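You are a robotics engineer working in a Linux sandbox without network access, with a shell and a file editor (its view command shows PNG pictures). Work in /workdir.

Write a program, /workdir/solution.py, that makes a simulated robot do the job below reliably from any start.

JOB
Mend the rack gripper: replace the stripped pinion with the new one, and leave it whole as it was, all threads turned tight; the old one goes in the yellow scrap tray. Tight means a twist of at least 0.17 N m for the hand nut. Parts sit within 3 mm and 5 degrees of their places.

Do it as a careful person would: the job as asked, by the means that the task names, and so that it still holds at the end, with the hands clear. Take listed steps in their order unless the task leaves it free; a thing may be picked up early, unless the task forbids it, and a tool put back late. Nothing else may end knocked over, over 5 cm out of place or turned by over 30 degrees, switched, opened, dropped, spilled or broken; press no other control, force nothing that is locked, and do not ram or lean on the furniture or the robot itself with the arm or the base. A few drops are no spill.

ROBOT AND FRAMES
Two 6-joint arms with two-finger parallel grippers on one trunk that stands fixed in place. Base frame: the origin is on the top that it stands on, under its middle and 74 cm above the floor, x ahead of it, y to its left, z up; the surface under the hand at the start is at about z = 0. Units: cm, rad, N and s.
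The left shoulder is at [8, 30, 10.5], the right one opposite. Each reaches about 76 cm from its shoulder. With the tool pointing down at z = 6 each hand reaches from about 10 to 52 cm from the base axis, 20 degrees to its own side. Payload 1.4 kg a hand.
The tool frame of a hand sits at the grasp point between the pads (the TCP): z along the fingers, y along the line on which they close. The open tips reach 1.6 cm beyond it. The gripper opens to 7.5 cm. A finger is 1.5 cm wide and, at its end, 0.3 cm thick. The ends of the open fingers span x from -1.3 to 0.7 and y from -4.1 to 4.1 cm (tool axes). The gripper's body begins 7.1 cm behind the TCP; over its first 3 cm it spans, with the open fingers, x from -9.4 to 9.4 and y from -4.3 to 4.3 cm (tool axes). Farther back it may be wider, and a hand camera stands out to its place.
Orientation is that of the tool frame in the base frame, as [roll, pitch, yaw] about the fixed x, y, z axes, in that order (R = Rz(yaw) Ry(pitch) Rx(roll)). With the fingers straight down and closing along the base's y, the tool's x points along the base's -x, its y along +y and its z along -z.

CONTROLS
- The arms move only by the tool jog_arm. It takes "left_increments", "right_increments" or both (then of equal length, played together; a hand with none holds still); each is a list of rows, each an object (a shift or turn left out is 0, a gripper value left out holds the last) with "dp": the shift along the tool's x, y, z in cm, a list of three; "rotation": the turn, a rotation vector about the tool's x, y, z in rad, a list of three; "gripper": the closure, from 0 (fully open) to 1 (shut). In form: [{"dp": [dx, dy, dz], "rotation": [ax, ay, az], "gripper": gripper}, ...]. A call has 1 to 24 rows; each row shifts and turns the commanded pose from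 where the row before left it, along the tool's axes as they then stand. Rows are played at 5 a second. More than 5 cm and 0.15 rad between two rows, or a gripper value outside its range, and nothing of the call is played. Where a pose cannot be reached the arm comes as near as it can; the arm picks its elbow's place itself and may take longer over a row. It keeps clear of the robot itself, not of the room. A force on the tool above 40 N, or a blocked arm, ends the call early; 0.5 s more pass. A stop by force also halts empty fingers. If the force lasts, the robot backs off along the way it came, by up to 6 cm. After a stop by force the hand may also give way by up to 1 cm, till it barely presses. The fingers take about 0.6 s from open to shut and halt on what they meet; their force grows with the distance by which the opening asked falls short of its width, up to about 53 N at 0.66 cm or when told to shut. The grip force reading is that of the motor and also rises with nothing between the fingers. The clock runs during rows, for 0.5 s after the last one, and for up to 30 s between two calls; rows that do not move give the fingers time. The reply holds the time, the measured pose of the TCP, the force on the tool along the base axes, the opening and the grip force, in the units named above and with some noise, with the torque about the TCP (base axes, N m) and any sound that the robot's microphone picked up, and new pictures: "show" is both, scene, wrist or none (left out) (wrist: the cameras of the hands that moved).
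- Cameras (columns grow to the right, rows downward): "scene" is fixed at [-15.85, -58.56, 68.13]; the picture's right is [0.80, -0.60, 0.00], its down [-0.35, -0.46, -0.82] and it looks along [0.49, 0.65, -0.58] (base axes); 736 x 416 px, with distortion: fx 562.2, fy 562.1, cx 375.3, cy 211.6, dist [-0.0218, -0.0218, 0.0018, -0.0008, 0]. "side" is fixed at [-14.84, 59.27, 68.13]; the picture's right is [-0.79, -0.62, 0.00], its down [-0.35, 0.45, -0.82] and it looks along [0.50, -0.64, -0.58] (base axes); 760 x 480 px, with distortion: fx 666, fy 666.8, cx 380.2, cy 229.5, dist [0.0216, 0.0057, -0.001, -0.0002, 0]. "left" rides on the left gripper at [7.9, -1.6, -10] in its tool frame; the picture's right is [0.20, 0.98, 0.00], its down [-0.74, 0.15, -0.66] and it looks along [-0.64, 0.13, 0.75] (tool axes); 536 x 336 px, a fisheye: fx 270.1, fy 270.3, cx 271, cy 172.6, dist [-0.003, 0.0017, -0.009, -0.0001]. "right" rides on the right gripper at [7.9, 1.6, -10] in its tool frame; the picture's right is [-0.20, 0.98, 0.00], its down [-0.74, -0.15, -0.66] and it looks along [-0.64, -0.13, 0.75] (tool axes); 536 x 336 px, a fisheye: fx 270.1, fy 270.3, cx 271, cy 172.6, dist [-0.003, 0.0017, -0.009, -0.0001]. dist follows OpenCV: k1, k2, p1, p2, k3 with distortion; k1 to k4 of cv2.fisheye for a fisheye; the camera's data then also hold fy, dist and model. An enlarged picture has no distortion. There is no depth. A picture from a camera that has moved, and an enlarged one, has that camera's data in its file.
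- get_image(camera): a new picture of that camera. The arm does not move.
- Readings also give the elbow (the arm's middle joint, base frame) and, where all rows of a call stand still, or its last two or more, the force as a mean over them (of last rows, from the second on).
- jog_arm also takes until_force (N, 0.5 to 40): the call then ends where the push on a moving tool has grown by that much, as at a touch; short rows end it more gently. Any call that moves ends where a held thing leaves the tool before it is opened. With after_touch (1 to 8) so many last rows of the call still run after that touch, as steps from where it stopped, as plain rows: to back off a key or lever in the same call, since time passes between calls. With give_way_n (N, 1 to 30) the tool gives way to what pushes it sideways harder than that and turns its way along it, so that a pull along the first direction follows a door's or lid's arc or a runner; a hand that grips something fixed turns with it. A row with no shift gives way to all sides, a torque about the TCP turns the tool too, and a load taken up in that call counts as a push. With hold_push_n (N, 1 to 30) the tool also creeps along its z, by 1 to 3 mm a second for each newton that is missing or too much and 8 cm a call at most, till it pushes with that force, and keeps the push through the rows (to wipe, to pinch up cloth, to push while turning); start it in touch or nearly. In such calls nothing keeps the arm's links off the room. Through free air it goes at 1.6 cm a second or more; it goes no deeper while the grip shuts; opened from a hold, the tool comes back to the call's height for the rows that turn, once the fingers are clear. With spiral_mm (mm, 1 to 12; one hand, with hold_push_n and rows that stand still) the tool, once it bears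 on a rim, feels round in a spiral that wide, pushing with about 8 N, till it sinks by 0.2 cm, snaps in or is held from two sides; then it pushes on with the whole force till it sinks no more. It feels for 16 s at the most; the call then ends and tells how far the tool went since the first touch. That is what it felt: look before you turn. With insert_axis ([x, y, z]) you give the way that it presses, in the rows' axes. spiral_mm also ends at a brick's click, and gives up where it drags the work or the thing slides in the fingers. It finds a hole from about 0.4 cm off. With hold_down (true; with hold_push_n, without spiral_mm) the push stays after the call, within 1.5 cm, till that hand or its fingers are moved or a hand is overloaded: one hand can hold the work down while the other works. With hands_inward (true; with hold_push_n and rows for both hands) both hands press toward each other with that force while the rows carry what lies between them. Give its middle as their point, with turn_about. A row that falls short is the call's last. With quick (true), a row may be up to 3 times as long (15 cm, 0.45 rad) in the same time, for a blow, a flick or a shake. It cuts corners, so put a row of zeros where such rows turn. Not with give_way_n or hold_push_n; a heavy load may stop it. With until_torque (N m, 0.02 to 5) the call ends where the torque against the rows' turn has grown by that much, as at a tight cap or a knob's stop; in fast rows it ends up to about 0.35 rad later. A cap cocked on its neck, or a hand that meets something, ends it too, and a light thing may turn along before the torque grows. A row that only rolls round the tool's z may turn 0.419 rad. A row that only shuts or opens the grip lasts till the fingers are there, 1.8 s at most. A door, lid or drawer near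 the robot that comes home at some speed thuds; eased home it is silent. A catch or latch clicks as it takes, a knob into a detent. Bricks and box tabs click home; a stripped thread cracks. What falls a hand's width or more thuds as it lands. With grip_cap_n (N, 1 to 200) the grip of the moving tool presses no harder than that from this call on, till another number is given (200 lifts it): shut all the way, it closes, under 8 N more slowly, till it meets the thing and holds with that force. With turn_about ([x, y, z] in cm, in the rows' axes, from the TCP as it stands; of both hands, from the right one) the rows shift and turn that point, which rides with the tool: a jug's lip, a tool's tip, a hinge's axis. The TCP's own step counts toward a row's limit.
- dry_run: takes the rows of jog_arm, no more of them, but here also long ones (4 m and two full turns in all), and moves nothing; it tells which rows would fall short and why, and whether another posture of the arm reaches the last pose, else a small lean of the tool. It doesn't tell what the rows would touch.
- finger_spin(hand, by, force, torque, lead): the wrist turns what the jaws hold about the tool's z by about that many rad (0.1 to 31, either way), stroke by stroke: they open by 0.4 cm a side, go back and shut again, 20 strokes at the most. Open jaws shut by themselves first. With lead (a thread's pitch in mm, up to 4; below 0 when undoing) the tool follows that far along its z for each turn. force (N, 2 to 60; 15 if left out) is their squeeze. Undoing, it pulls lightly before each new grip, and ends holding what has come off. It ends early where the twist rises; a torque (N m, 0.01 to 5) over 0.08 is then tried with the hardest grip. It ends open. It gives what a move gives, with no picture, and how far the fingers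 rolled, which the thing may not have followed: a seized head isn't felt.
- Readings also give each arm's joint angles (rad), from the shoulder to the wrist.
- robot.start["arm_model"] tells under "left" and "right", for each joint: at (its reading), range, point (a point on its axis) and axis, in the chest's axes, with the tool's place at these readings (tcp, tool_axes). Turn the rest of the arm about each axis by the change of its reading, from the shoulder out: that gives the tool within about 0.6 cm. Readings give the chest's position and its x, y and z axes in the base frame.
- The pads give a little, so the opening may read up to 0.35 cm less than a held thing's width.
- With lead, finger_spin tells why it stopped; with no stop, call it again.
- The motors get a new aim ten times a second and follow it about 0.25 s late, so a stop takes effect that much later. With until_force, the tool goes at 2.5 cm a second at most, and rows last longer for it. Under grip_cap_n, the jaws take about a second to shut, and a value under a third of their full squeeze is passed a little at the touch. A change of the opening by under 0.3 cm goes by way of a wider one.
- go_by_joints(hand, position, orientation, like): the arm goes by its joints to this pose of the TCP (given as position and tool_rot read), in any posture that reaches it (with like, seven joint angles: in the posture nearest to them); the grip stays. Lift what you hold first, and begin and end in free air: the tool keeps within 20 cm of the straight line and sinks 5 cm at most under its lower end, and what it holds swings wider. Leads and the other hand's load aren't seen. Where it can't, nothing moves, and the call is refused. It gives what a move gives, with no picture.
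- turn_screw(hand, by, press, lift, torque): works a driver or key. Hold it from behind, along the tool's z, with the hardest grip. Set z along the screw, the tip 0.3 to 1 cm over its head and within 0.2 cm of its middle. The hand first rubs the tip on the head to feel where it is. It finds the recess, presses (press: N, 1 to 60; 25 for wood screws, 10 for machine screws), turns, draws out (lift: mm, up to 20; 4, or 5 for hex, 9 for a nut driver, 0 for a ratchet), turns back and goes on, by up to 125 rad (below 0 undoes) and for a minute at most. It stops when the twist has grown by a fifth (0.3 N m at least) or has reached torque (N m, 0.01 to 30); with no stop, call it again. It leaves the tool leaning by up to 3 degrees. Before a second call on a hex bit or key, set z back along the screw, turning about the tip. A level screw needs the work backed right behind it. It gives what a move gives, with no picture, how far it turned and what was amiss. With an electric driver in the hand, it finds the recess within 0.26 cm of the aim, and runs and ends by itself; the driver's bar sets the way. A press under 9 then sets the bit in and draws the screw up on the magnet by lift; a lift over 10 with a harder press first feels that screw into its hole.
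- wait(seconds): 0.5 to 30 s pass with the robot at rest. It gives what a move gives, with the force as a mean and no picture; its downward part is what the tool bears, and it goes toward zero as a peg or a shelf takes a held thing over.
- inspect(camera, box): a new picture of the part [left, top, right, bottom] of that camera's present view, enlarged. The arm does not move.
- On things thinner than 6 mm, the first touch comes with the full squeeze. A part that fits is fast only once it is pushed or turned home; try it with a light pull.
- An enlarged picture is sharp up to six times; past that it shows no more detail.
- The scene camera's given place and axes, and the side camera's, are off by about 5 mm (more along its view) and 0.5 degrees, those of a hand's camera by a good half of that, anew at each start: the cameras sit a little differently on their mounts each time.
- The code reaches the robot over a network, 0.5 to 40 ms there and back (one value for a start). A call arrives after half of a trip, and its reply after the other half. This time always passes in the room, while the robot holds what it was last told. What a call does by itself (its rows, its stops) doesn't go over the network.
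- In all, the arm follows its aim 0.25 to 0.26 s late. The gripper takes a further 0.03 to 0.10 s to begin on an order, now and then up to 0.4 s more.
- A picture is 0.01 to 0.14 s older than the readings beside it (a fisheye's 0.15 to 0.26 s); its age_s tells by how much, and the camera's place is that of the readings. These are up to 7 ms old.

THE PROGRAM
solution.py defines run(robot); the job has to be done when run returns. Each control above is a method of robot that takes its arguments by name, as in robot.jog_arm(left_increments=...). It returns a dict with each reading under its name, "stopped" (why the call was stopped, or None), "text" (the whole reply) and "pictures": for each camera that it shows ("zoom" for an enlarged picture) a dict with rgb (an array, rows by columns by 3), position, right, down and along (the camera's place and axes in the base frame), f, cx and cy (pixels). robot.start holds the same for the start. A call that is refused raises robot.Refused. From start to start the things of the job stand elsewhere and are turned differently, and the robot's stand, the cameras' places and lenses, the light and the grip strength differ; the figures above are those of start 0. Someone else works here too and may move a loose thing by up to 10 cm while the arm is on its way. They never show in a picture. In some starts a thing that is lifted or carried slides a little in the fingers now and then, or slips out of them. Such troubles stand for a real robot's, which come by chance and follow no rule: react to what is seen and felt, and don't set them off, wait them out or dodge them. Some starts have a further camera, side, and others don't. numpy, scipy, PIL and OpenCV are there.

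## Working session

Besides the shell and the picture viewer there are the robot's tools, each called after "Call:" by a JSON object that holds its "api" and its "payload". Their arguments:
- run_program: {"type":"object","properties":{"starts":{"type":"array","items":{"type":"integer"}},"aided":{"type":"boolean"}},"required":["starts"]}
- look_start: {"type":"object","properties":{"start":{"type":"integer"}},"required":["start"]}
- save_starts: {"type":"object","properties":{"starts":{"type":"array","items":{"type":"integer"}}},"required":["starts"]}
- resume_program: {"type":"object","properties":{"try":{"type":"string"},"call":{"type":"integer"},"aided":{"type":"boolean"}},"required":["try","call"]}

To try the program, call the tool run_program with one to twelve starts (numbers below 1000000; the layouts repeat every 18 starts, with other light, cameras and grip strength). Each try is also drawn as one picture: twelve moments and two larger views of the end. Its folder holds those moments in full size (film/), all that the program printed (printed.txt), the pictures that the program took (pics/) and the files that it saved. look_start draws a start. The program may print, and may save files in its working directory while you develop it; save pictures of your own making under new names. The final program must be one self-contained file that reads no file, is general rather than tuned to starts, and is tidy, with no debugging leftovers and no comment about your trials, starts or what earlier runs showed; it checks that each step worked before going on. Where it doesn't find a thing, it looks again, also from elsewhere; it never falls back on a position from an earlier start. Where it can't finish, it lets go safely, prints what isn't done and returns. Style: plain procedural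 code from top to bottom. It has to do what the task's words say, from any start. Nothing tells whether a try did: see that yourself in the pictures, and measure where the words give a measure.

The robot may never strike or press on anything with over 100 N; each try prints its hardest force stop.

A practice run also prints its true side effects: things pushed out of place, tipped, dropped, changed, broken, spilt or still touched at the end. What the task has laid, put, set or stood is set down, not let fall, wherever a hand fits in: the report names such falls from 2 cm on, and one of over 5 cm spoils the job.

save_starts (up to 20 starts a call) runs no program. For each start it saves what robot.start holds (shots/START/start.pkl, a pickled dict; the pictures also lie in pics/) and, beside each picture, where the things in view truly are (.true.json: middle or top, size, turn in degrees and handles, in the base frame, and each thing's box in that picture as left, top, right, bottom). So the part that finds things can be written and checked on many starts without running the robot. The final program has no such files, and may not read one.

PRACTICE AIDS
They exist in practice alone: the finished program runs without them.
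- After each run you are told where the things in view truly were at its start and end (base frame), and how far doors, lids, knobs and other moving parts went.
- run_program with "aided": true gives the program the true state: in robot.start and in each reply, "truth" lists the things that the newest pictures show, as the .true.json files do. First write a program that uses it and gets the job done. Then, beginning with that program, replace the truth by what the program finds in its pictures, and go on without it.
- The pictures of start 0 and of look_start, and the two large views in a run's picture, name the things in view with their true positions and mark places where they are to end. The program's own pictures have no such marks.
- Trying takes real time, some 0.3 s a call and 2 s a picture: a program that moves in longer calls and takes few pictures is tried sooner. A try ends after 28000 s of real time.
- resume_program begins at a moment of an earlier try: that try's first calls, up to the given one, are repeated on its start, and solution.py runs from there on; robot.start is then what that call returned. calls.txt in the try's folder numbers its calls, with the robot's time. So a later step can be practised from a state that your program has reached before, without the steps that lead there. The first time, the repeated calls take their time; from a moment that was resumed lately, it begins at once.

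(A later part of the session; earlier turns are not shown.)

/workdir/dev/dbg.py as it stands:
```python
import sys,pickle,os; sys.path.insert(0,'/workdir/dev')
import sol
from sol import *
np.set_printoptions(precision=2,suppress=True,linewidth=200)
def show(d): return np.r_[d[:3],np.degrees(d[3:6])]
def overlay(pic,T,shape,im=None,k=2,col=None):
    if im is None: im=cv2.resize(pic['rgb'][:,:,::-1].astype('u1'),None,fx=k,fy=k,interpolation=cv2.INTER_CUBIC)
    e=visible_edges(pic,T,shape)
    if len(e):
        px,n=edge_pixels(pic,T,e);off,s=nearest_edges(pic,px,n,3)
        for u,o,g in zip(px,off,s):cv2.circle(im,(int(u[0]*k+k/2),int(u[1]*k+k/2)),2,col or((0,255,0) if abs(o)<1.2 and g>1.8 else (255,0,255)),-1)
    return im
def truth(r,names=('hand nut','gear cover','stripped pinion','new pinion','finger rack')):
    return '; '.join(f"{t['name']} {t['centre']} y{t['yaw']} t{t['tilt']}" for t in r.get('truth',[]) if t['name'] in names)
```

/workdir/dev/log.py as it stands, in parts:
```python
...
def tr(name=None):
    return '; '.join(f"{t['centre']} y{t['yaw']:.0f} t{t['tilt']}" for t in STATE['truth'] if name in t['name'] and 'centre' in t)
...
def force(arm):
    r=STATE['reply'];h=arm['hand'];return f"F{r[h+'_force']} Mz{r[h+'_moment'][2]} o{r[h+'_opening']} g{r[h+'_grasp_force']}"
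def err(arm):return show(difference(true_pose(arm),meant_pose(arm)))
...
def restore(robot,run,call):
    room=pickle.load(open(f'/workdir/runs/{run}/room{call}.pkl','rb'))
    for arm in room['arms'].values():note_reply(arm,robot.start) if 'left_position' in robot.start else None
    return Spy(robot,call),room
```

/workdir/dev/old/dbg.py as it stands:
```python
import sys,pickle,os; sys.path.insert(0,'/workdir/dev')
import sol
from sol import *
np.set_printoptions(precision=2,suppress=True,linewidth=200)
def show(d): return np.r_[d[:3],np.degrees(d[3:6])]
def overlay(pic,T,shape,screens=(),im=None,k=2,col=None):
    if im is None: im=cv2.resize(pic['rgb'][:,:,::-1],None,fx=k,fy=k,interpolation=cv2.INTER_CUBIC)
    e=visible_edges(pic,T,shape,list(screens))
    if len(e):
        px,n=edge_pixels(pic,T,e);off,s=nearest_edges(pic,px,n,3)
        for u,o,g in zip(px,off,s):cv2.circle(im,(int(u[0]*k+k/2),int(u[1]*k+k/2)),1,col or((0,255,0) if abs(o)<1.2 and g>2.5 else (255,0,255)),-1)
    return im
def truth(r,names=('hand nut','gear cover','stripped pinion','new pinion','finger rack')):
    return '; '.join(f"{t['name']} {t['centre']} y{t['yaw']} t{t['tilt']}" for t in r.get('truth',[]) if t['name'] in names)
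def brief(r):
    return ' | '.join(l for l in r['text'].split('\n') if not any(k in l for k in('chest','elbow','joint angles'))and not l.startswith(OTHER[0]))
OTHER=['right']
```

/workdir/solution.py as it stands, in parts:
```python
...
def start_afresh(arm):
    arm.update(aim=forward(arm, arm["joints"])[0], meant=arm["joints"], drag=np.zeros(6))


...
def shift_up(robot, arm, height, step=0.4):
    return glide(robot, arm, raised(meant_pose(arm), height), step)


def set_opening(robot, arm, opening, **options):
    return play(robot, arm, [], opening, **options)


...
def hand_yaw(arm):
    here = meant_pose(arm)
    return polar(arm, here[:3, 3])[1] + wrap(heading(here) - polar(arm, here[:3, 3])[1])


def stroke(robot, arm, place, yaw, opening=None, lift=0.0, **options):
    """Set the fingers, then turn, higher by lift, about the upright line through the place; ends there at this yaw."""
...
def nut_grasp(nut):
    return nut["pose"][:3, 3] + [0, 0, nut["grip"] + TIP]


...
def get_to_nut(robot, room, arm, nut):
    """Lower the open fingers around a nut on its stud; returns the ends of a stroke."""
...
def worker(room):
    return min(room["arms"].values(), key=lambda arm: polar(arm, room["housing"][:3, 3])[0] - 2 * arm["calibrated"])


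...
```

```bash
cd /workdir; ls runs | tail -14; awk '$1>=70 && $1<=135' runs/041_start5/log.txt | grep -v "dry\|best_fit\|RACKS" | cut -c1-260 | head -120
```

```text
038_start119
039_start119
040_start0
040_start13
040_start17
040_start3
040_start5
040_start7
041_start0
041_start13
041_start17
041_start3
041_start5
041_start7
 70   150   sight right near nut True q0.85 c1.00 [14.84 -1.95  0.07] y-52.3 t0.0 true [14.4, -2.0, 0.7] y78 t0; [27.3, -5.0, 6.6] y-90 t0
 71   153     arrive right [14.84 -1.95  3.67] y127.7 t180.0 err [-0.02  0.02  0.06  0.1   0.04  0.08]
 72   153   sight right near nut True q0.86 c1.00 [14.84 -1.97  0.13] y-52.3 t0.0 true [14.4, -2.0, 0.7] y78 t0; [27.3, -5.0, 6.6] y-90 t0
 73   155     glide right [14.84 -1.97  1.98] y127.7 t180.0 err [ 0.02  0.02 -0.11  0.1   0.03  0.08] F[0.0, 0.5, 0.8] Mz0.01 o3.58 g0.0
 75   157     glide right [14.84 -1.97  2.78] y127.7 t180.0 err [ 0.02 -0.3  -0.31 -0.65  0.18  0.07] F[-0.8, -0.1, -1.4] Mz-0.03 o2.38 g50.2
 76   160     travel right [21.26 -5.11 12.8 ] y128.2 t180.0 err [ 0.08 -0.2  -0.1  -0.19 -0.19 -0.25]
 77   160   bearings q0.77 [-0.07  0.04 -0.03 -0.43 -0.17 -0.21] err [ 0.08 -0.2  -0.1  -0.19 -0.2  -0.24]
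 79   164 INJECTED drop of near nut at 0.2 [21.15, -5.66, 11.54]
 79   164 !!!!! the near nut slipped out of the fingers | nuts [20.7, -5.0, 7.2] y78 t0; [27.3, -5.0, 6.6] y-90 t0 | cover [24.0, -5.0, 5.6] y-90 t0 | old [24.0, -5.0, 5.3] y-90 t0 | new [14.3, 14.0, 1.2] y67 t0
 79   164 ===== trouble real 306
 81   166     glide right [21.11 -5.06 13.  ] y128.3 t179.6 err [-0.09 -0.2  -0.45 -0.49  0.34  0.11] F[-0.3, 0.3, -0.7] Mz-0.01 o2.38 g0.1
 84   166     noted True [29.16 -8.66  4.42] y-180.0 t176.2 off place [ 7.91 -3.56 -1.53]
 84   166   sight scene near nut True q0.47 c1.00 [29.16 -8.66  4.42] y-180.0 t176.2 true [20.7, -5.0, 7.2] y78 t0; [27.3, -5.0, 6.6] y-90 t0
 85   166     noted False [28.4 -4.   0. ] y-0.0 t0.0 off place [ 7.15  1.1  -5.95]
 85   166   sight side near nut False q0.00 c1.00 [28.4 -4.   0. ] y-0.0 t0.0 true [20.7, -5.0, 7.2] y78 t0; [27.3, -5.0, 6.6] y-90 t0
 86   171     travel right [19.03 -8.47 15.5 ] y58.8 t180.0 err [ 0.03 -0.11  0.13  0.22 -0.29 -0.14]
 89   172   sight right near nut False q0.23 c1.00 [32.8 -2.   0. ] y-0.0 t0.0 true [20.7, -5.0, 7.2] y78 t0; [27.3, -5.0, 6.6] y-90 t0
 90   172   bearings q0.80 [-0.09  0.01  0.03  0.22 -0.17  0.16] err [ 0.07 -0.2   0.11  0.09 -0.07 -0.31]
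 91   172     noted True [21.22 -5.1   6.58] y-0.5 t0.3 off place [-0.03 -0.    0.63]
 91   172   sight right near nut True q0.86 c1.00 [21.25 -5.1   6.55] y-0.5 t0.0 true [20.7, -5.0, 7.2] y78 t0; [27.3, -5.0, 6.6] y-90 t0
 91   172     noted True [21.25 -5.1   6.55] y-0.5 t0.0 off place [0.  0.  0.6]
 91   172 ===== put_on near nut real 329
 93   172   tray spot 6.3 [ 23.2 -37.2   0.4] y-0.0 t0.0
 93   172   tray spot 4.2 [ 24.  -35.2   0.4] y-0.0 t0.0
 93   172 spot near nut [15.2 -2.   0. ] y-0.5 t0.0
 95   181     arrive right [21.25 -5.1  10.15] y-0.5 t180.0 err [ 0.12  0.17 -0.02  0.32  0.15  0.15]
 96   181   bearings q0.79 [ 0.12 -0.13  0.04  0.17  0.21  0.07] err [ 0.12  0.17 -0.02  0.32  0.15  0.15]
 97   183     arrive right [21.25 -5.1  10.15] y-0.5 t180.0 err [-0.02  0.05  0.04 -0.25  0.11  0.22]
 98   183   bearings q0.78 [ 0.   -0.   -0.02  0.07 -0.02  0.01] err [-0.02  0.05  0.04 -0.25  0.11  0.22]
 99   185     glide right [21.25 -5.1   8.4 ] y-0.5 t180.0 err [ 0.03  0.08  0.19  0.38 -0.26  0.17] F[0.6, -0.5, 0.1] Mz-0.02 o3.5 g0.0
100   188     stroke err [ 0.08 -0.09  0.19  0.22 -0.45 -0.47] F[-0.6, 0.0, 0.7] Mz-0.03 o3.5 g0.1 [20.7, -5.0, 7.2] y78 t0; [27.3, -5.0, 6.6] y-90 t0
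101   190 STOPPED stopped in row 9 (right hand): the held thing left the tool; the commanded pose is now the measured one
101   190 !!!!! the right arm did not get there: stopped in row 9 (right hand): the held thing left the tool; the commanded pose is now the measured one | nuts [20.7, -5.0, 7.2] y71 t0; [27.3, -5.0, 6.6] y-90 t0 | cover [24.0, -5.0, 5.6] y-90 t0 | old [24.0, -
101   190 ===== trouble real 353
103   193     glide right [21.99 -3.58 13.  ] y52.1 t175.5 err [-0.01 -0.33 -0.3  -0.91  0.6  -0.52] F[-0.2, 0.0, -1.3] Mz-0.02 o2.32 g0.0
105   193   tray spot 3.6 [ 23.92 -33.04   0.4 ] y-0.0 t0.0
105   193   tray spot 4.1 [ 23.58 -36.     0.4 ] y-0.0 t0.0
105   193 spot near nut [15.2 -2.   0. ] y-0.5 t0.0
107   199     arrive right [21.25 -5.1  10.15] y-0.5 t180.0 err [ 0.13  0.    0.45  0.04 -0.42 -0.18]
108   199   bearings q0.77 [-0.    0.02  0.02  0.04 -0.   -0.12] err [ 0.13  0.    0.45  0.04 -0.42 -0.18]
109   201     arrive right [21.25 -5.1  10.15] y-0.5 t180.0 err [ 0.02 -0.18 -0.09  0.09  0.14 -0.17]
110   201   bearings q0.79 [-0.03  0.01 -0.01 -0.1   0.02  0.  ] err [ 0.02 -0.18 -0.09  0.09  0.14 -0.17]
111   204     arrive right [21.25 -5.1  10.15] y-0.5 t180.0 err [-0.01  0.11  0.3   0.1  -0.41  0.11]
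112   204   bearings q0.78 [ 0.03 -0.02 -0.01  0.06  0.01 -0.02] err [-0.01  0.11  0.3   0.1  -0.41  0.11]
113   205     glide right [21.25 -5.1   8.4 ] y-0.5 t180.0 err [ 0.03 -0.04 -0.24 -0.24  0.    0.09] F[0.3, 0.0, 0.9] Mz-0.03 o3.53 g0.0
114   208     stroke err [ 0.14 -0.06 -0.29 -0.28 -0.08 -0.39] F[0.6, -0.2, 0.3] Mz-0.01 o3.53 g0.3 [20.7, -5.0, 7.2] y71 t0; [27.3, -5.0, 6.6] y-90 t0
115   211     stroke err [-0.21 -0.05 -0.13 -0.17  0.49 -0.11] F[-0.3, 1.4, 1.6] Mz-0.03 o2.38 g43.5 [20.7, -5.0, 7.3] y-50 t1; [27.3, -5.0, 6.6] y-90 t0
116   212     glide right [21.25 -5.1   8.95] y178.8 t180.0 err [-0.23 -0.12 -0.38 -0.29  0.49  0.  ] F[0.7, 0.3, -1.0] Mz-0.03 o2.38 g42.7
117   214     glide right [21.25 -5.1   9.5 ] y178.8 t180.0 err [-0.21 -0.09 -0.38 -0.18  0.43  0.  ] F[0.1, 1.0, -1.0] Mz0.0 o2.38 g43.4
118   215     glide right [21.25 -5.1  10.  ] y178.8 t180.0 err [-0.19 -0.18 -0.39 -0.29  0.49  0.  ] F[-0.7, -0.4, -0.6] Mz-0.04 o2.38 g42.7
120   217 INJECTED drop of near nut at 0.3 [21.07, -5.85, 11.33]
120   217 !!!!! the near nut slipped out of the fingers | nuts [20.7, -5.0, 7.2] y-50 t0; [27.3, -5.0, 6.6] y-90 t0 | cover [24.0, -5.0, 5.6] y-90 t0 | old [24.0, -5.0, 5.3] y-90 t0 | new [14.3, 14.0, 1.2] y67 t0
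120   217 ===== trouble real 397
122   219     glide right [21.03 -5.31 13.  ] y178.8 t179.4 err [ 0.07 -0.05  0.18 -0.06 -0.11 -0.06] F[-0.1, 0.6, 0.3] Mz-0.01 o2.38 g0.0
125   219     noted True [29.13 -8.63  4.46] y-180.0 t176.2 off place [ 7.87 -3.53 -1.49]
125   219   sight scene near nut True q0.47 c1.00 [29.13 -8.63  4.46] y-180.0 t176.2 true [20.7, -5.0, 7.2] y-50 t0; [27.3, -5.0, 6.6] y-90 t0
126   224     travel right [18.95 -8.73 15.5 ] y58.7 t180.0 err [ 0.15 -0.01  0.46  0.18 -0.86  0.06]
129   225   sight right near nut False q0.26 c1.00 [32.8 -2.   0. ] y-0.0 t0.0 true [20.7, -5.0, 7.2] y-50 t0; [27.3, -5.0, 6.6] y-90 t0
130   225   bearings q0.80 [-0.11  0.08 -0.   -0.15 -0.14  0.06] err [ 0.17 -0.01  0.37 -0.04 -0.58 -0.05]
131   225     noted True [21.24 -5.08  6.55] y-0.5 t0.4 off place [-0.01  0.02  0.6 ]
131   225   sight right near nut True q0.74 c1.00 [21.25 -5.1   6.55] y-0.5 t0.0 true [20.7, -5.0, 7.2] y-50 t0; [27.3, -5.0, 6.6] y-90 t0
131   225     noted True [21.25 -5.1   6.55] y-0.5 t0.0 off place [0.  0.  0.6]
133   225   tray spot 6.3 [ 23.2 -37.2   0.4] y-0.0 t0.0
133   225   tray spot 4.2 [ 24.04 -35.24   0.4 ] y-0.0 t0.0
133   225 spot near nut [15.2 -2.   0. ] y-0.5 t0.0
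135   234     arrive right [21.25 -5.1  10.15] y-0.5 t180.0 err [-0.02  0.14 -0.1   0.1   0.16  0.05]
```

```bash
cd /workdir; ls runs/041_start5 | grep -v "^[fst][0-9]\|room" ; sed -n 99,104p runs/041_start5/calls.txt | cut -c1-1500; grep -n "left the tool" runs/041_start5/log.txt runs/041_start17/log.txt | grep STOPPED | cut -c1-120; grep -h "THING housing" runs/041_start5/log.txt runs/041_start17/log.txt
```

```text
calls.txt
film
film.png
log.txt
pics
printed.txt
solution.py
99 185.1 s jog_arm
100 187.7 s jog_arm
101 190.2 s jog_arm
102 190.9 s jog_arm
103 192.7 s jog_arm
104 192.7 s get_image
runs/041_start5/log.txt:102:101   190 STOPPED stopped in row 9 (right hand): the held thing left the tool; the commanded
runs/041_start5/log.txt:142:141   243 STOPPED stopped in row 10 (right hand): the held thing left the tool; the commande
runs/041_start5/log.txt:155:153   261 STOPPED stopped in row 10 (right hand): the held thing left the tool; the commande
runs/041_start5/log.txt:169:165   279 STOPPED stopped in row 10 (right hand): the held thing left the tool; the commande
runs/041_start5/log.txt:262:254   393 STOPPED stopped in row 9 (right hand): the held thing left the tool; the commanded
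runs/041_start5/log.txt:408:401   622 STOPPED stopped in row 7 (right hand): the held thing left the tool; the commanded
runs/041_start5/log.txt:420:411   639 STOPPED stopped in row 7 (right hand): the held thing left the tool; the commanded
runs/041_start5/log.txt:433:423   658 STOPPED stopped in row 7 (right hand): the held thing left the tool; the commanded
runs/041_start5/log.txt:445:433   674 STOPPED stopped in row 7 (right hand): the held thing left the tool; the commanded
runs/041_start5/log.txt:459:445   693 STOPPED stopped in row 7 (right hand): the held thing left the tool; the commanded
runs/041_start5/log.txt:473:457   711 STOPPED stopped in row 7 (right hand): the held thing left the tool; the commanded
runs/041_start5/log.txt:487:469   730 STOPPED stopped in row 8 (right hand): the held thing left the tool; the commanded
runs/041_start5/log.txt:500:481   749 STOPPED stopped in row 7 (right hand): the held thing left the tool; the commanded
runs/041_start5/log.txt:512:491   765 STOPPED stopped in row 9 (right hand): the held thing left the tool; the commanded
runs/041_start17/log.txt:207:187   308 STOPPED stopped in row 7 (left hand): the held thing left the tool; the commanded
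runs/041_start17/log.txt:221:198   325 STOPPED stopped in row 9 (left hand): the held thing left the tool; the commanded
runs/041_start17/log.txt:235:211   344 STOPPED stopped in row 9 (left hand): the held thing left the tool; the commanded
runs/041_start17/log.txt:251:224   364 STOPPED stopped in row 12 (left hand): the held thing left the tool; the commande
runs/041_start17/log.txt:266:237   384 STOPPED stopped in row 8 (left hand): the held thing left the tool; the commanded
runs/041_start17/log.txt:279:249   404 STOPPED stopped in row 8 (left hand): the held thing left the tool; the commanded
runs/041_start17/log.txt:294:261   422 STOPPED stopped in row 8 (left hand): the held thing left the tool; the commanded
runs/041_start17/log.txt:309:273   442 STOPPED stopped in row 8 (left hand): the held thing left the tool; the commanded
runs/041_start17/log.txt:322:285   462 STOPPED stopped in row 8 (left hand): the held thing left the tool; the commanded
runs/041_start17/log.txt:336:297   481 STOPPED stopped in row 8 (left hand): the held thing left the tool; the commanded
  1     0 THING housing [24.0, -5.0, 3.6] y-90 t0
240   373 THING housing [23.9, -5.0, 3.6] y-90 t0
268   414 THING housing [21.8, -1.2, 3.6] y-8 t0
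386   596 THING housing [21.8, -1.3, 3.6] y-8 t0
491   765 THING housing [21.8, -1.4, 3.6] y-8 t0
528   842 THING housing [21.8, -1.3, 3.6] y-8 t0
  1     0 THING housing [24.0, 10.0, 3.6] y-90 t0
198   325 THING housing [24.0, 10.0, 3.6] y-89 t0
224   364 THING housing [24.2, 9.7, 3.6] y-78 t0
237   384 THING housing [24.3, 9.7, 3.6] y-78 t0
261   422 THING housing [24.3, 9.8, 3.6] y-78 t0
273   442 THING housing [24.3, 9.8, 3.6] y-77 t0
297   481 THING housing [24.4, 9.8, 3.6] y-77 t0
311   511 THING housing [24.3, 9.8, 3.6] y-77 t0
315   526 THING housing [24.3, 9.9, 3.6] y-77 t0
323   558 THING housing [24.3, 9.9, 3.6] y-78 t0
```

```bash
cd /workdir; cat dev/p6_looking.py
```

```text
# ---------------------------------------------------------------- looking

def view(robot, room, camera, points=None):
    """A new picture; with points, one that is enlarged to take them in. Its screens are solids that hide things."""
    picture = dict(room["cameras"][camera], screens=[])
    arm = room["arms"].get(camera)
    if arm:
        tool = true_pose(arm)
        picture.update(pose=tool @ arm["mount"], screens=placed(tool, finger_shape(arm["opening"]))[1])
    if points is None:
        picture["rgb"] = robot.get_image(camera=camera)["pictures"][camera]["rgb"]
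        if not arm or arm["calibrated"]:
            room["bare"] |= cv2.erode(plan_view(picture, "table", 0), np.ones((3, 3), np.uint8)) > 0.9
        return picture
    size, pixels = np.array(picture["rgb"].shape[1::-1]), project(picture, points)
    low = np.clip(pixels.min(0), 0, size - 24)
    box = [int(v) for v in (*low, *np.clip(pixels.max(0), low + 24, size))]
    zoom = robot.inspect(camera=camera, box=box)["pictures"]["zoom"]
    zoom = {key: zoom[key] for key in ("rgb", "f", "cx", "cy")}
    return prepared(dict(zoom, **{key: picture[key] for key in ("pose", "screens", "green")}), points.mean(0), 75)


def around(points, margin):
    return (points[:, None] + block((-margin, margin), (-margin, margin), [0])).reshape(-1, 3)


def rack_pose(side, shift):
    return upright([0, side * shift, 0], (side < 0) * np.pi)


def housing_shape(room):
    """The body, the racks' fingers and the parts that are known to sit in their places."""
    racks = [placed(rack_pose(side, shift), rack_shape(teeth=False)) for side, shift in zip((1, -1), room["racks"])]
    parts = [placed(inverse(room["housing"]) @ part["pose"], hub_shape() if 0 < part["period"] < 1 else part["shape"])
             for part in room["parts"] if part["seated"] and not part["lost"]]
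    return joined([body_shape()] + racks + parts)


def fit_housing(robot, room, camera, span):
    """An enlarged picture of the housing, where it seems to stand in it, and the fit's quality."""
    H = room["housing"]
    picture = view(robot, room, camera, around(carry(H, block((-4.5, 4.5), (-7, 7), (4, 8))), 0.6 * span))
    arm, guesses = room["arms"].get(camera), [H]
    if arm and arm["held"]:
        picture["screens"] += placed(true_pose(arm) @ arm["hold"], arm["held"]["shape"])[1]
    if span > 1:
        guesses = [H @ upright([0, 0, z], yaw) for z in span * np.linspace(-0.6, 0.6, 5) for yaw in (-0.09, 0, 0.09)]
    return picture, *find_shape(picture, guesses, housing_shape(room), span, [1.5, 1.5, 1.5, 0.06, 0.06, 0.1], 8)


def note_housing(room, pose):
    """The housing stands level on the table at this pose, with the parts that sit on it."""
    pose = upright([*pose[:2, 3], 0], heading(pose))
    for part in room["parts"]:
        if part["seated"]:
            part["pose"] = pose @ inverse(room["housing"]) @ part["pose"]
    room["housing"] = pose


def take_bearings(robot, room, arm, span=0.6):
    """Tell from a picture of the housing where the hand truly is, or that the housing has moved; returns it."""
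    fits = [fit_housing(robot, room, arm["hand"], span)]
    if fits[0][2] < 0.55:
        fits.append(fit_housing(robot, room, arm["hand"], 3))
    picture, T, quality = max(fits, key=lambda fit: fit[2])
    if quality < GOOD_FIT:
        room["housing lost"] = True
        raise Trouble(f"the {arm['hand']} hand's camera does not make out the housing")
    change = difference(T, room["housing"])
    if length(change[:2]) > 2 or abs(change[5]) > 0.08:
        note_housing(room, T)
    mend = room["housing"] @ inverse(T)
    arm["offsets"] += np.linalg.solve(forward(arm, arm["joints"] + arm["offsets"])[1],
                                      difference(mend @ true_pose(arm), true_pose(arm)))
    return dict(picture, pose=mend @ picture["pose"], screens=[carry(mend, s) for s in picture["screens"]])


def measure_racks(room, picture):
    """How far each rack's finger stands outward of the place in rack_shape."""
    edges, solids = housing_shape(room)
    picture = dict(picture, screens=picture["screens"] + [carry(room["housing"], s) for s in solids[:5] + solids[9:]])
    for k, side in enumerate((1, -1)):
        guesses = [room["housing"] @ rack_pose(side, shift) for shift in np.arange(-2, 0.9, 0.07)]
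        T = best_guesses(picture, guesses, rack_shape(), 0)[0]
        T, quality = fit_shape(picture, T, rack_shape(), [0.02, 0.3, 0.01, 0.001, 0.001, 0.001], (4, 3, 2.5))
        if quality > 0.35:
            room["racks"][k] = side * (inverse(room["housing"]) @ T)[1, 3]


def calibrate_camera(robot, room, arm):
    """Find where the camera sits on the hand from the look of the open fingers."""
    edges = finger_shape(7.5)[0]
    for yaw in (0, 0.9, -0.9, 1.6, -1.6):
        glide(robot, arm, downward(rest_pose(arm)[:3, 3], yaw), 2.5)
        tool = true_pose(arm)
        picture = dict(view(robot, room, arm["hand"], carry(tool, block([0.7], (-4.6, 4.6), (2.5, -2)))), screens=[])
        T, quality = find_shape(picture, [tool], (edges, []), 0.9, [0.4, 0.4, 0.4, 0.006, 0.006, 0.006])
        if quality > 0.75:
            arm.update(mount=inverse(T) @ picture["pose"], mounted=True)
            return
    raise Trouble(f"the {arm['hand']} hand's camera does not make out its fingers")


def calibrate_arm(robot, room, arm, first):
    """Fit the joints' offsets, and for the first arm the housing's place too, to several views of the housing."""
    H, views = room["housing"], []

    def misfit(x):
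        housing = H @ upright([*x[:2], 0], x[2])
        seen = [difference(housing @ tool, forward(arm, joints + x[3:])[0]) for joints, tool in views]
        return np.r_[np.ravel(seen / np.repeat([0.08, 0.006], 3)), x[:3] / [1.3, 1.3, 0.08] * (1 if first else 1000),
                     x[3:] / 0.025]

    def add_view(span):
        _, T, quality = fit_housing(robot, room, arm["hand"], span)
        if quality > GOOD_FIT:
            views.append((arm["joints"], inverse(T) @ true_pose(arm)))
            x = least_squares(misfit, np.zeros(9)).x
            note_housing(room, H @ upright([*x[:2], 0], x[2]))
            arm["offsets"] = x[3:]

    for swerve in (0, 0.25, -0.25):
        if not views:
            go_to_look(robot, room, arm, H[:3, 3], swerve)
            add_view(4)
    if not views:
        room["housing lost"] = True
        raise Trouble(f"the {arm['hand']} hand's camera does not make out the housing")
    for roll in (1.2, -1.2, 0) if first else ():
        arrive(robot, room, arm, over_housing(room, arm, roll))
        add_view(1.2)
    arm["calibrated"] = True


def fit_part(picture, guesses, part, span, tries=2):
    freedom = [1, 1, 1, 0.05, 0.05, 0.2 if part["period"] else 0.001]
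    return find_shape(picture, guesses, part["shape"], span, freedom, tries)


def facing(picture, T):
    """The cosine of the angle at which the camera sees a flat thing's face."""
    ray = picture["pose"][:3, 3] - T[:3, 3]
    return abs(T[:3, 2] @ ray) / length(ray)


def masked(picture, part):
    return dict(picture, mask=colour_mask(picture, part["colour"]))


def credibility(room, picture, part, T):
    """How well the part's colour in a masked picture bears out this pose, from 0 to 1.

    The clear cover needs much of its face in view, tinted and outside the housing.
    """
    if part["colour"] == "tinted":
        face = np.r_[rectangle(4, 2.4, 0.4, 0.6), rectangle(2.3, 1.4, 0.4, 0.6)]
        u, v = edge_pixels(picture, T, visible_edges(picture, T, (face, [])))[0].astype(int).T
        outside = (np.abs(carry(inverse(room["housing"]) @ T, face[:, :3])) > [4, 7.2, DECK - 0.6]).any(1).mean()
        shares = facing(picture, T) * len(u) / len(face) / 0.45, picture["mask"][v, u].sum() / (0.8 * len(u) + 1)
        return np.minimum(shares, 1).prod() * outside ** 3
    drawn = np.zeros(picture["mask"].shape, np.uint8)
    for solid in part["shape"][1]:
        cv2.fillConvexPoly(drawn, cv2.convexHull(project(picture, carry(T, solid)).astype(np.int32)), 1)
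    size = int(0.5 * np.sqrt(drawn.sum())) + 1
    patch = picture["mask"] & cv2.dilate(drawn, np.ones((size, size), np.uint8))
    return min((drawn & patch).sum() / (0.8 * (drawn | patch).sum() + 1), 1) ** 0.6


def with_sides(picture, part, T):
    """A part's shape with the lines where its round sides turn away from the camera."""
    x, y, _ = carry(inverse(T), picture["pose"][:3, 3])
    aside = np.array([-y, x]) / np.hypot(x, y)
    lines = [segment((*radius * side * aside, low), (*radius * side * aside, high), 0.07)
             for radius, low, high in part["sides"] for side in (-1, 1)]
    return np.vstack([part["shape"][0], *lines]), part["shape"][1]


def best_fit(room, picture, guesses, part, span):
    """The best fit of a part from many rough guesses, and its quality; ever fewer are tried on sharper pictures."""
    edges, solids = part["shape"]
    coarse, finer = (masked(prepared(picture, guesses[0][:3, 3], scale), part)
                     for scale in (24 / span, 110 / part["radius"]))
    starts = best_guesses(dict(coarse, screens=[]), guesses, (edges[::3], solids), span)[:400]
    fits = [(T, (1 - rank / 4000) * credibility(room, coarse, part, T)) for rank, T in enumerate(starts)]
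    freedom = [1, 1, 1, 0.15, 0.15, 0.2 if part["period"] else 0.001]
    for sharper, count in ((finer, 30), (masked(picture, part), 8)):
        fits = [fit_shape(sharper, T, with_sides(picture, part, T), freedom, (8, 6, 5, 4, 3, 2.5))
                for T, _ in sorted(fits, key=lambda fit: -fit[1])[:count]]
        fits = [(T, quality * credibility(room, sharper, part, T)) for T, quality in fits]
    return max(fits, key=lambda fit: fit[1])


def refined(room, picture, part, best):
    """A fit that is only fair may have the tilt or the distance wrong, so better ones are sought around it."""
    for _ in range(2):
        T, quality = best
        if 0.25 < quality < 0.75:
            ray = T[:3, 3] - picture["pose"][:3, 3]
            guesses = [displaced(T, np.r_[stretch * ray, tip]) for stretch in (-0.1, -0.04, 0, 0.04, 0.1)
                       for tip in block(*[np.linspace(-0.3, 0.3, 5)] * 2, (-0.1, 0, 0.1))]
            best = max(best, best_fit(room, picture, guesses, part, 0.25 * part["radius"]), key=lambda fit: fit[1])
    return best


def note_pose(room, part, T, quality=1.0):
    """Note where a part is seen, and whether that is its place in the housing; a nut may stand higher on its stud.

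    Tells whether the sighting counts: a poor one does not, nor one in mid-air, nor one where a like part lies.
    """
    likes = [other for other in room["parts"]
             if other["name"] != part["name"] and other["period"] == part["period"] and not other["lost"]]
    grounded = -3.5 < carry(T, part["outline"])[:, 2].min() < (10.5 if at_housing(room, T[:3, 3], 2) else 3.5)
    if quality < GOOD_FIT or not grounded or any(length(T[:3, 3] - other["pose"][:3, 3]) < 1.8 for other in likes):
        return False
    if not askew(T):
        T = upright(T[:3, 3], heading(T))
    place = room["housing"] @ part["place"]
    miss = difference(T, place)
    rise = np.clip(miss[2], 0, THREAD_LENGTH if part["colour"] == "blue" else 0)
    seated = not askew(T) and length(miss[:2]) < 0.45 and abs(miss[2] - rise) < 0.5
    if part["colour"] == "tinted":
        seated = seated and abs(wrap(heading(T) - heading(place), np.pi)) < 0.1
    part.update(pose=raised(place, rise) if seated else T, seated=seated, lost=False)
    return True


def view_among(robot, room, camera, points):
    """An enlarged picture in which the housing counts as a screen."""
    picture = view(robot, room, camera, points)
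    return dict(picture, screens=picture["screens"] + [carry(room["housing"], s) for s in housing_shape(room)[1][:9]])


def sight_part(robot, room, camera, part, span):
    """Look closely at a part that should lie near its noted pose; tells whether it does, and notes how."""
    pose = part["pose"]
    picture = view_among(robot, room, camera, around(part_points(part), span + 0.2))
    guesses = [pose @ upright([0, 0, 0], yaw) for yaw in (np.linspace(-0.19, 0.19, 7) if part["period"] else [0])]
    if part["colour"] == "blue":
        guesses.append(pose @ frame([0, 0, part["height"]], turn([np.pi, 0, 0])))
    T, quality = fit_part(picture, guesses, part, span)
    if part["colour"] == "tinted":
        quality *= credibility(room, masked(picture, part), part, T)
    if 0.1 < lean(pose) < 3:
        T, quality = refined(room, picture, part, (T, quality))
    return note_pose(room, part, T, quality)


def resting_turns(part):
    """Rotations in which a fallen part may have come to rest."""
    if part["colour"] == "tinted":
        tilts, ways, yaws = np.arange(1, 8) * 0.17, 8, np.arange(18) * np.pi / 18
    else:
        tilts, ways, yaws = (0.4, 1.2, 1.6, 2, 2.7), 20, np.unique(np.arange(3) * part["period"] / 3)
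    tips = [(0, 0, 0)] + [(np.pi, 0, 0)] * (part["colour"] != "tinted")
    tips += [tilt * point for tilt in tilts for point in circle(0, 0, 0, 1, ways)[:, :3]]
    return [turn([0, 0, yaw]) @ turn(tip) for tip in tips for yaw in yaws]


def search_for(robot, room, camera, part, eye, place):
    """Look for a part that may lie anyhow, on the table or the housing, near the line of sight from eye to a place."""
    span, guesses = max(1.2, 0.7 * part["radius"]), []
    if at_housing(room, at_height(eye, place, 6), span):
        place = at_height(eye, place, 6)
    picture = view_among(robot, room, camera, around(place + block([0], [0], (-1, 1)), span + part["radius"]))
    for R, level in product(resting_turns(part), (0, FLOOR, DECK, 6.2, STUD_TOP)):
        points = part["outline"] @ R.T
        T = frame(at_height(eye, place, level + points[:, 2].mean() - points[:, 2].min()) - points.mean(0), R)
        borne = level == 0 or at_housing(room, T[:3, 3], span)
        if borne and (part["colour"] != "tinted" or facing(picture, T) > 0.3):
            guesses.append(T)
    return note_pose(room, part, *refined(room, picture, part, best_fit(room, picture, guesses, part, span)))


def check_hold(robot, room, arm):
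    """Measure how the part lies in the fingers."""
    part, tool = arm["held"], true_pose(arm)
    picture = view(robot, room, arm["hand"], around(carry(tool @ arm["hold"], part["outline"]), 0.4))
    T, quality = fit_part(picture, [tool @ arm["hold"]], part, 0.6)
    if quality < 0.62:
        guesses = [tool @ frame([0, 0, 1], turn([0, tilt, 0])) @ frame([0, 0, slide - 1]) @ arm["hold"]
                   for tilt in np.linspace(-0.6, 0.6, 9) for slide in (0, 0.4)]
        T, quality = fit_part(picture, guesses, part, 0.8, 6)
    if quality > GOOD_FIT:
        arm["hold"] = inverse(tool) @ T
    return quality > GOOD_FIT
```

```bash
cd /workdir; cat > dev/drive_top.py <<'E'
import sys; sys.path.insert(0,'/workdir/dev')
from log import *
def run(robot):
    x=[t['centre'][1] for t in robot.start['truth'] if 'housing' in t['name']]
    run_,call=('041_start5',91) if x[0]<0 else ('041_start17',176)
    try:
        robot,room=restore(robot,run_,call);STATE['room']=room
        for arm in room['arms'].values():start_afresh(arm)
        arm=worker(room);nut=[p for p in room['parts'][:2] if p['pose'][2,3]>6.3][0]
        first,last=sol.get_to_nut(robot,room,arm,nut)
        nut['squeezed']=nut['width']-.7
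        r=sol.set_opening(robot,arm,nut['squeezed']);print('gripped',force(arm),err(arm),tr('hand nut'))
        for k in range(3):
            sol.shift_up(robot,arm,.55,.3);print('pull',force(arm),err(arm),tr('hand nut'),tr('housing'))
        sol.shift_up(robot,arm,-1.65,.3);print('down',force(arm),err(arm),tr('hand nut'),tr('housing'))
        sol.set_opening(robot,arm,nut['gape']);print('open',force(arm),err(arm),tr('hand nut'),tr('housing'))
        sol.set_opening(robot,arm,nut['squeezed'])
        for k in range(6):
            sol.stroke(robot,arm,nut_grasp(nut),hand_yaw(arm)+.15);print('undo',force(arm),err(arm),tr('hand nut'),tr('housing'))
    except Exception:traceback.print_exc(file=sys.stdout)
E
cp dev/drive_top.py solution.py; ls runs/041_start17/room17*.pkl; awk '$1>=170 && $1<=188' runs/041_start17/log.txt | grep -v "dry\|best_fit\|RACKS" | cut -c1-220
```

```text
runs/041_start17/room176.pkl
170   284   hold True q0.90 [ 0.    0.   -0.   -0.06  0.02 -0.  ] [26.56 10.65  7.99] y-76.2 t0.3 true [20.7, 10.0, 6.6] y-90 t0; [27.3, 10.0, 8.6] y56 t1
171   286     glide left [26.46 10.62  8.49] y-127.8 t179.1 err [ 0.03 -0.06 -0.11 -0.17 -0.24 -0.21] F[-1.7, 0.3, 2.9] Mz-0.02 o2.38 g58.7
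172   288     glide left [26.46 10.62  8.09] y-127.8 t179.1 err [ 0.04 -0.05  0.28 -0.17 -0.24 -0.21] F[-0.8, -0.2, 5.7] Mz0.02 o2.38 g58.4
172   288   press_home True [8.9, 0.6, 1.2] y-100 t0; [24.0, 10.0, 5.3] y-87 t0 [24.0, 10.0, 5.6] y-90 t0 [24.7, 11.8, 7.0] y-90 t0; [23.3, 8.2, 7.0] y90 t0
174   290     glide left [26.46 10.62 10.59] y-127.8 t179.1 err [-0.05  0.25 -0.44  0.53  0.16 -0.26] F[0.1, 1.1, -1.5] Mz0.01 o3.56 g0.0
175   290   bearings q0.72 [-0.03 -0.03 -0.02  0.   -0.24 -0.02] err [-0.05  0.25 -0.44  0.53  0.16 -0.26]
176   290     noted True [26.62 10.66  6.6 ] y0.9 t0.7 off place [-0.02 -0.01  0.65]
176   290   sight left far nut True q0.81 c1.00 [26.64 10.68  6.55] y0.9 t0.0 true [20.7, 10.0, 6.6] y-90 t0; [27.3, 10.0, 7.2] y55 t0
176   290 ===== put_on far nut real 578
178   290   tray spot 1.0 [ 18.67 -10.27   0.4 ] y-0.0 t0.0
178   290   tray spot 5.8 [ 21.  -12.2   0.4] y-0.0 t0.0
179   290 spot far nut [14. 14.  0.] y0.9 t0.0
181   298     arrive left [26.64 10.68 10.15] y0.9 t180.0 err [ 0.09 -0.09  0.26 -0.46 -0.16  0.24]
182   298   bearings q0.75 [ 0.02  0.03  0.17 -0.88  0.29 -0.15] err [ 0.09 -0.09  0.26 -0.46 -0.16  0.24]
183   300     arrive left [26.64 10.68 10.15] y0.9 t180.0 err [ 0.   -0.13 -0.13  0.04  0.36 -0.18]
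184   300   bearings q0.75 [ 0.02  0.01  0.03  0.07 -0.02  0.02] err [ 0.   -0.13 -0.13  0.04  0.36 -0.18]
185   302     glide left [26.64 10.68  8.4 ] y0.9 t180.0 err [-0.04  0.11 -0.14  0.11  0.18 -0.16] F[1.1, 0.3, -0.1] Mz-0.01 o3.56 g0.2
186   306     stroke err [-0.1   0.04  0.14  0.1  -0.32 -0.25] F[-0.6, 0.9, -0.6] Mz0.04 o3.56 g0.1 [20.7, 10.0, 6.6] y-90 t0; [27.3, 10.0, 7.2] y55 t0
187   308 STOPPED stopped in row 7 (left hand): the held thing left the tool; the commanded pose is now the measured one
187   308 !!!!! the left arm did not get there: stopped in row 7 (left hand): the held thing left the tool; the commanded pose is now the measured one | nuts [20.7, 10.0, 6.6] y-90 t0; [27.3, 10.0, 7.2] y56 t0 | cover [2
187   308 ===== trouble real 603
```

Call:
{"api": "resume_program", "payload": {"try": "041_start5", "call": 91, "aided": true}}

```text
start 5: the program ran to its end; ended at 198 s after 18 calls; force stops 0; side effects: none; picture: runs/042_start5/film.png
truly, at the start (base frame, cm): finger rack middle [24.7, -3.2, 7.0], turned -90.0 degrees; finger rack middle [23.3, -6.8, 7.0], turned 90.0 degrees; new pinion middle [14.3, 14.0, 1.2], turned 67.0 degrees; gear cover middle [24.0, -5.0, 5.6], turned -90.0 degrees; hand nut middle [20.7, -5.0, 6.6], turned -90.0 degrees; hand nut middle [27.3, -5.0, 6.6], turned -90.0 degrees; stripped pinion middle [24.0, -5.0, 5.3], turned -90.0 degrees; yellow scrap tray top [23.6, -35.0, 0.4], turned -120.0 degrees; scrap tray middle [23.6, -35.0, 1.5], turned -120.0 degrees; steel parts dish middle [58.0, 45.0, 2.1], turned -90.0 degrees; leaflet middle [57.2, -5.3, 13.3], turned -92.0 degrees; gripper housing middle [24.0, -5.0, 3.6], turned -90.0 degrees; parts bin middle [57.0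, -57.0, 6.3], turned -94.0 degrees
truly, at the end (base frame, cm): finger rack middle [24.7, -3.2, 7.0], turned -89.0 degrees; finger rack middle [23.3, -6.8, 7.0], turned 91.0 degrees; new pinion middle [14.3, 14.0, 1.2], turned 67.0 degrees; gear cover middle [24.0, -5.0, 5.6], turned -89.0 degrees; hand nut middle [20.7, -5.1, 7.2], turned 72.0 degrees; hand nut middle [27.3, -5.0, 6.6], turned -89.0 degrees; stripped pinion middle [24.0, -5.0, 5.3], turned -89.0 degrees; yellow scrap tray top [23.6, -35.0, 0.4], turned -120.0 degrees; gripper housing middle [24.0, -5.0, 3.6], turned -89.0 degrees; scrap tray middle [23.6, -35.0, 1.5], turned -120.0 degrees; leaflet middle [57.2, -5.3, 13.3], turned -92.0 degrees; steel parts dish middle [58.0, 45.0, 2.1], turned -90.0 degrees
gripped F[-0.6, 0.2, 1.5] Mz0.02 o2.32 g50.7 [ 0.03  0.09 -0.07 -0.09 -0.31 -0.06] [20.7, -5.0, 7.2] y78 t0; [27.3, -5.0, 6.6] y-90 t0
pull F[-0.2, 0.6, -2.0] Mz0.02 o2.32 g50.4 [ 0.01 -0.02 -0.49 -0.2  -0.14 -0.06] [20.7, -5.0, 7.3] y78 t0; [27.3, -5.0, 6.6] y-90 t0 [24.0, -5.0, 3.6] y-90 t0
pull F[0.0, -0.2, -2.1] Mz0.0 o2.32 g50.6 [-0.05 -0.14 -0.27 -0.2  -0.14 -0.06] [20.6, -5.2, 8.1] y78 t0; [27.3, -5.0, 6.6] y-90 t0 [24.0, -5.0, 3.6] y-90 t0
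pull F[-1.0, 0.4, -1.7] Mz-0.01 o2.32 g50.6 [ 0.   -0.08 -0.17 -0.2  -0.14 -0.06] [20.6, -5.1, 8.7] y78 t0; [27.3, -5.0, 6.6] y-90 t0 [24.0, -5.0, 3.6] y-90 t0
down F[0.3, 0.1, 0.6] Mz0.02 o2.32 g50.8 [ 0.09  0.1   0.06  0.19 -0.55  0.05] [20.7, -5.0, 7.4] y78 t0; [27.3, -5.0, 6.6] y-90 t0 [24.0, -5.0, 3.6] y-90 t0
open F[0.5, -0.5, 0.3] Mz-0.02 o3.53 g0.0 [ 0.07  0.07 -0.07  0.02 -0.26  0.06] [20.7, -5.0, 7.2] y78 t0; [27.3, -5.0, 6.6] y-90 t0 [24.0, -5.0, 3.6] y-90 t0
undo F[-0.3, -0.7, -1.3] Mz-0.09 o2.24 g47.3 [ 0.04  0.14 -0.05  0.36 -0.25 -1.08] [20.7, -5.0, 7.2] y79 t0; [27.3, -5.0, 6.6] y-90 t0 [24.0, -5.0, 3.6] y-90 t0
undo F[-3.6, -2.1, -1.1] Mz-0.45 o2.21 g46.0 [-0.03  0.1  -0.05  0.05  0.24 -3.42] [20.7, -5.0, 7.2] y80 t0; [27.3, -5.0, 6.6] y-90 t0 [24.0, -5.0, 3.6] y-90 t0
undo F[-1.3, -2.2, -1.3] Mz-0.81 o2.27 g48.5 [ 0.03  0.14 -0.05  0.1   0.35 -5.94] [20.7, -5.0, 7.2] y80 t0; [27.3, -5.0, 6.6] y-90 t0 [24.0, -5.0, 3.6] y-90 t0
undo F[0.6, -0.4, -0.9] Mz-0.76 o2.32 g50.4 [ 0.14  0.25 -0.02  0.21 -0.15 -5.43] [20.7, -5.1, 7.2] y80 t0; [27.3, -5.0, 6.6] y-89 t0 [24.0, -5.0, 3.6] y-89 t0
Traceback (most recent call last):
  File "solution.py", line 19, in run
    sol.stroke(robot,arm,nut_grasp(nut),hand_yaw(arm)+.15);print('undo',force(arm),err(arm),tr('hand nut'),tr('housing'))
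    ~~~~~~~~~~^^^^^^^^^^^^^^^^^^^^^^^^^^^^^^^^^^^^^^^^^^^^
  File "/workdir/dev/log.py", line 33, in g
    r=f(*a,**k)
  File "/workdir/dev/sol.py", line 1593, in stroke
    return play(robot, arm, [leaning_joints(arm, pose) for pose in poses], opening, **options)
  File "/workdir/dev/sol.py", line 637, in play
    raise Trouble(f"the {arm['hand']} arm did not get there: {reply['stopped'] or 'out of reach'}")
sol.Trouble: the right arm did not get there: stopped in row 2 (right hand): the held thing left the tool; the commanded pose is now the measured one
```

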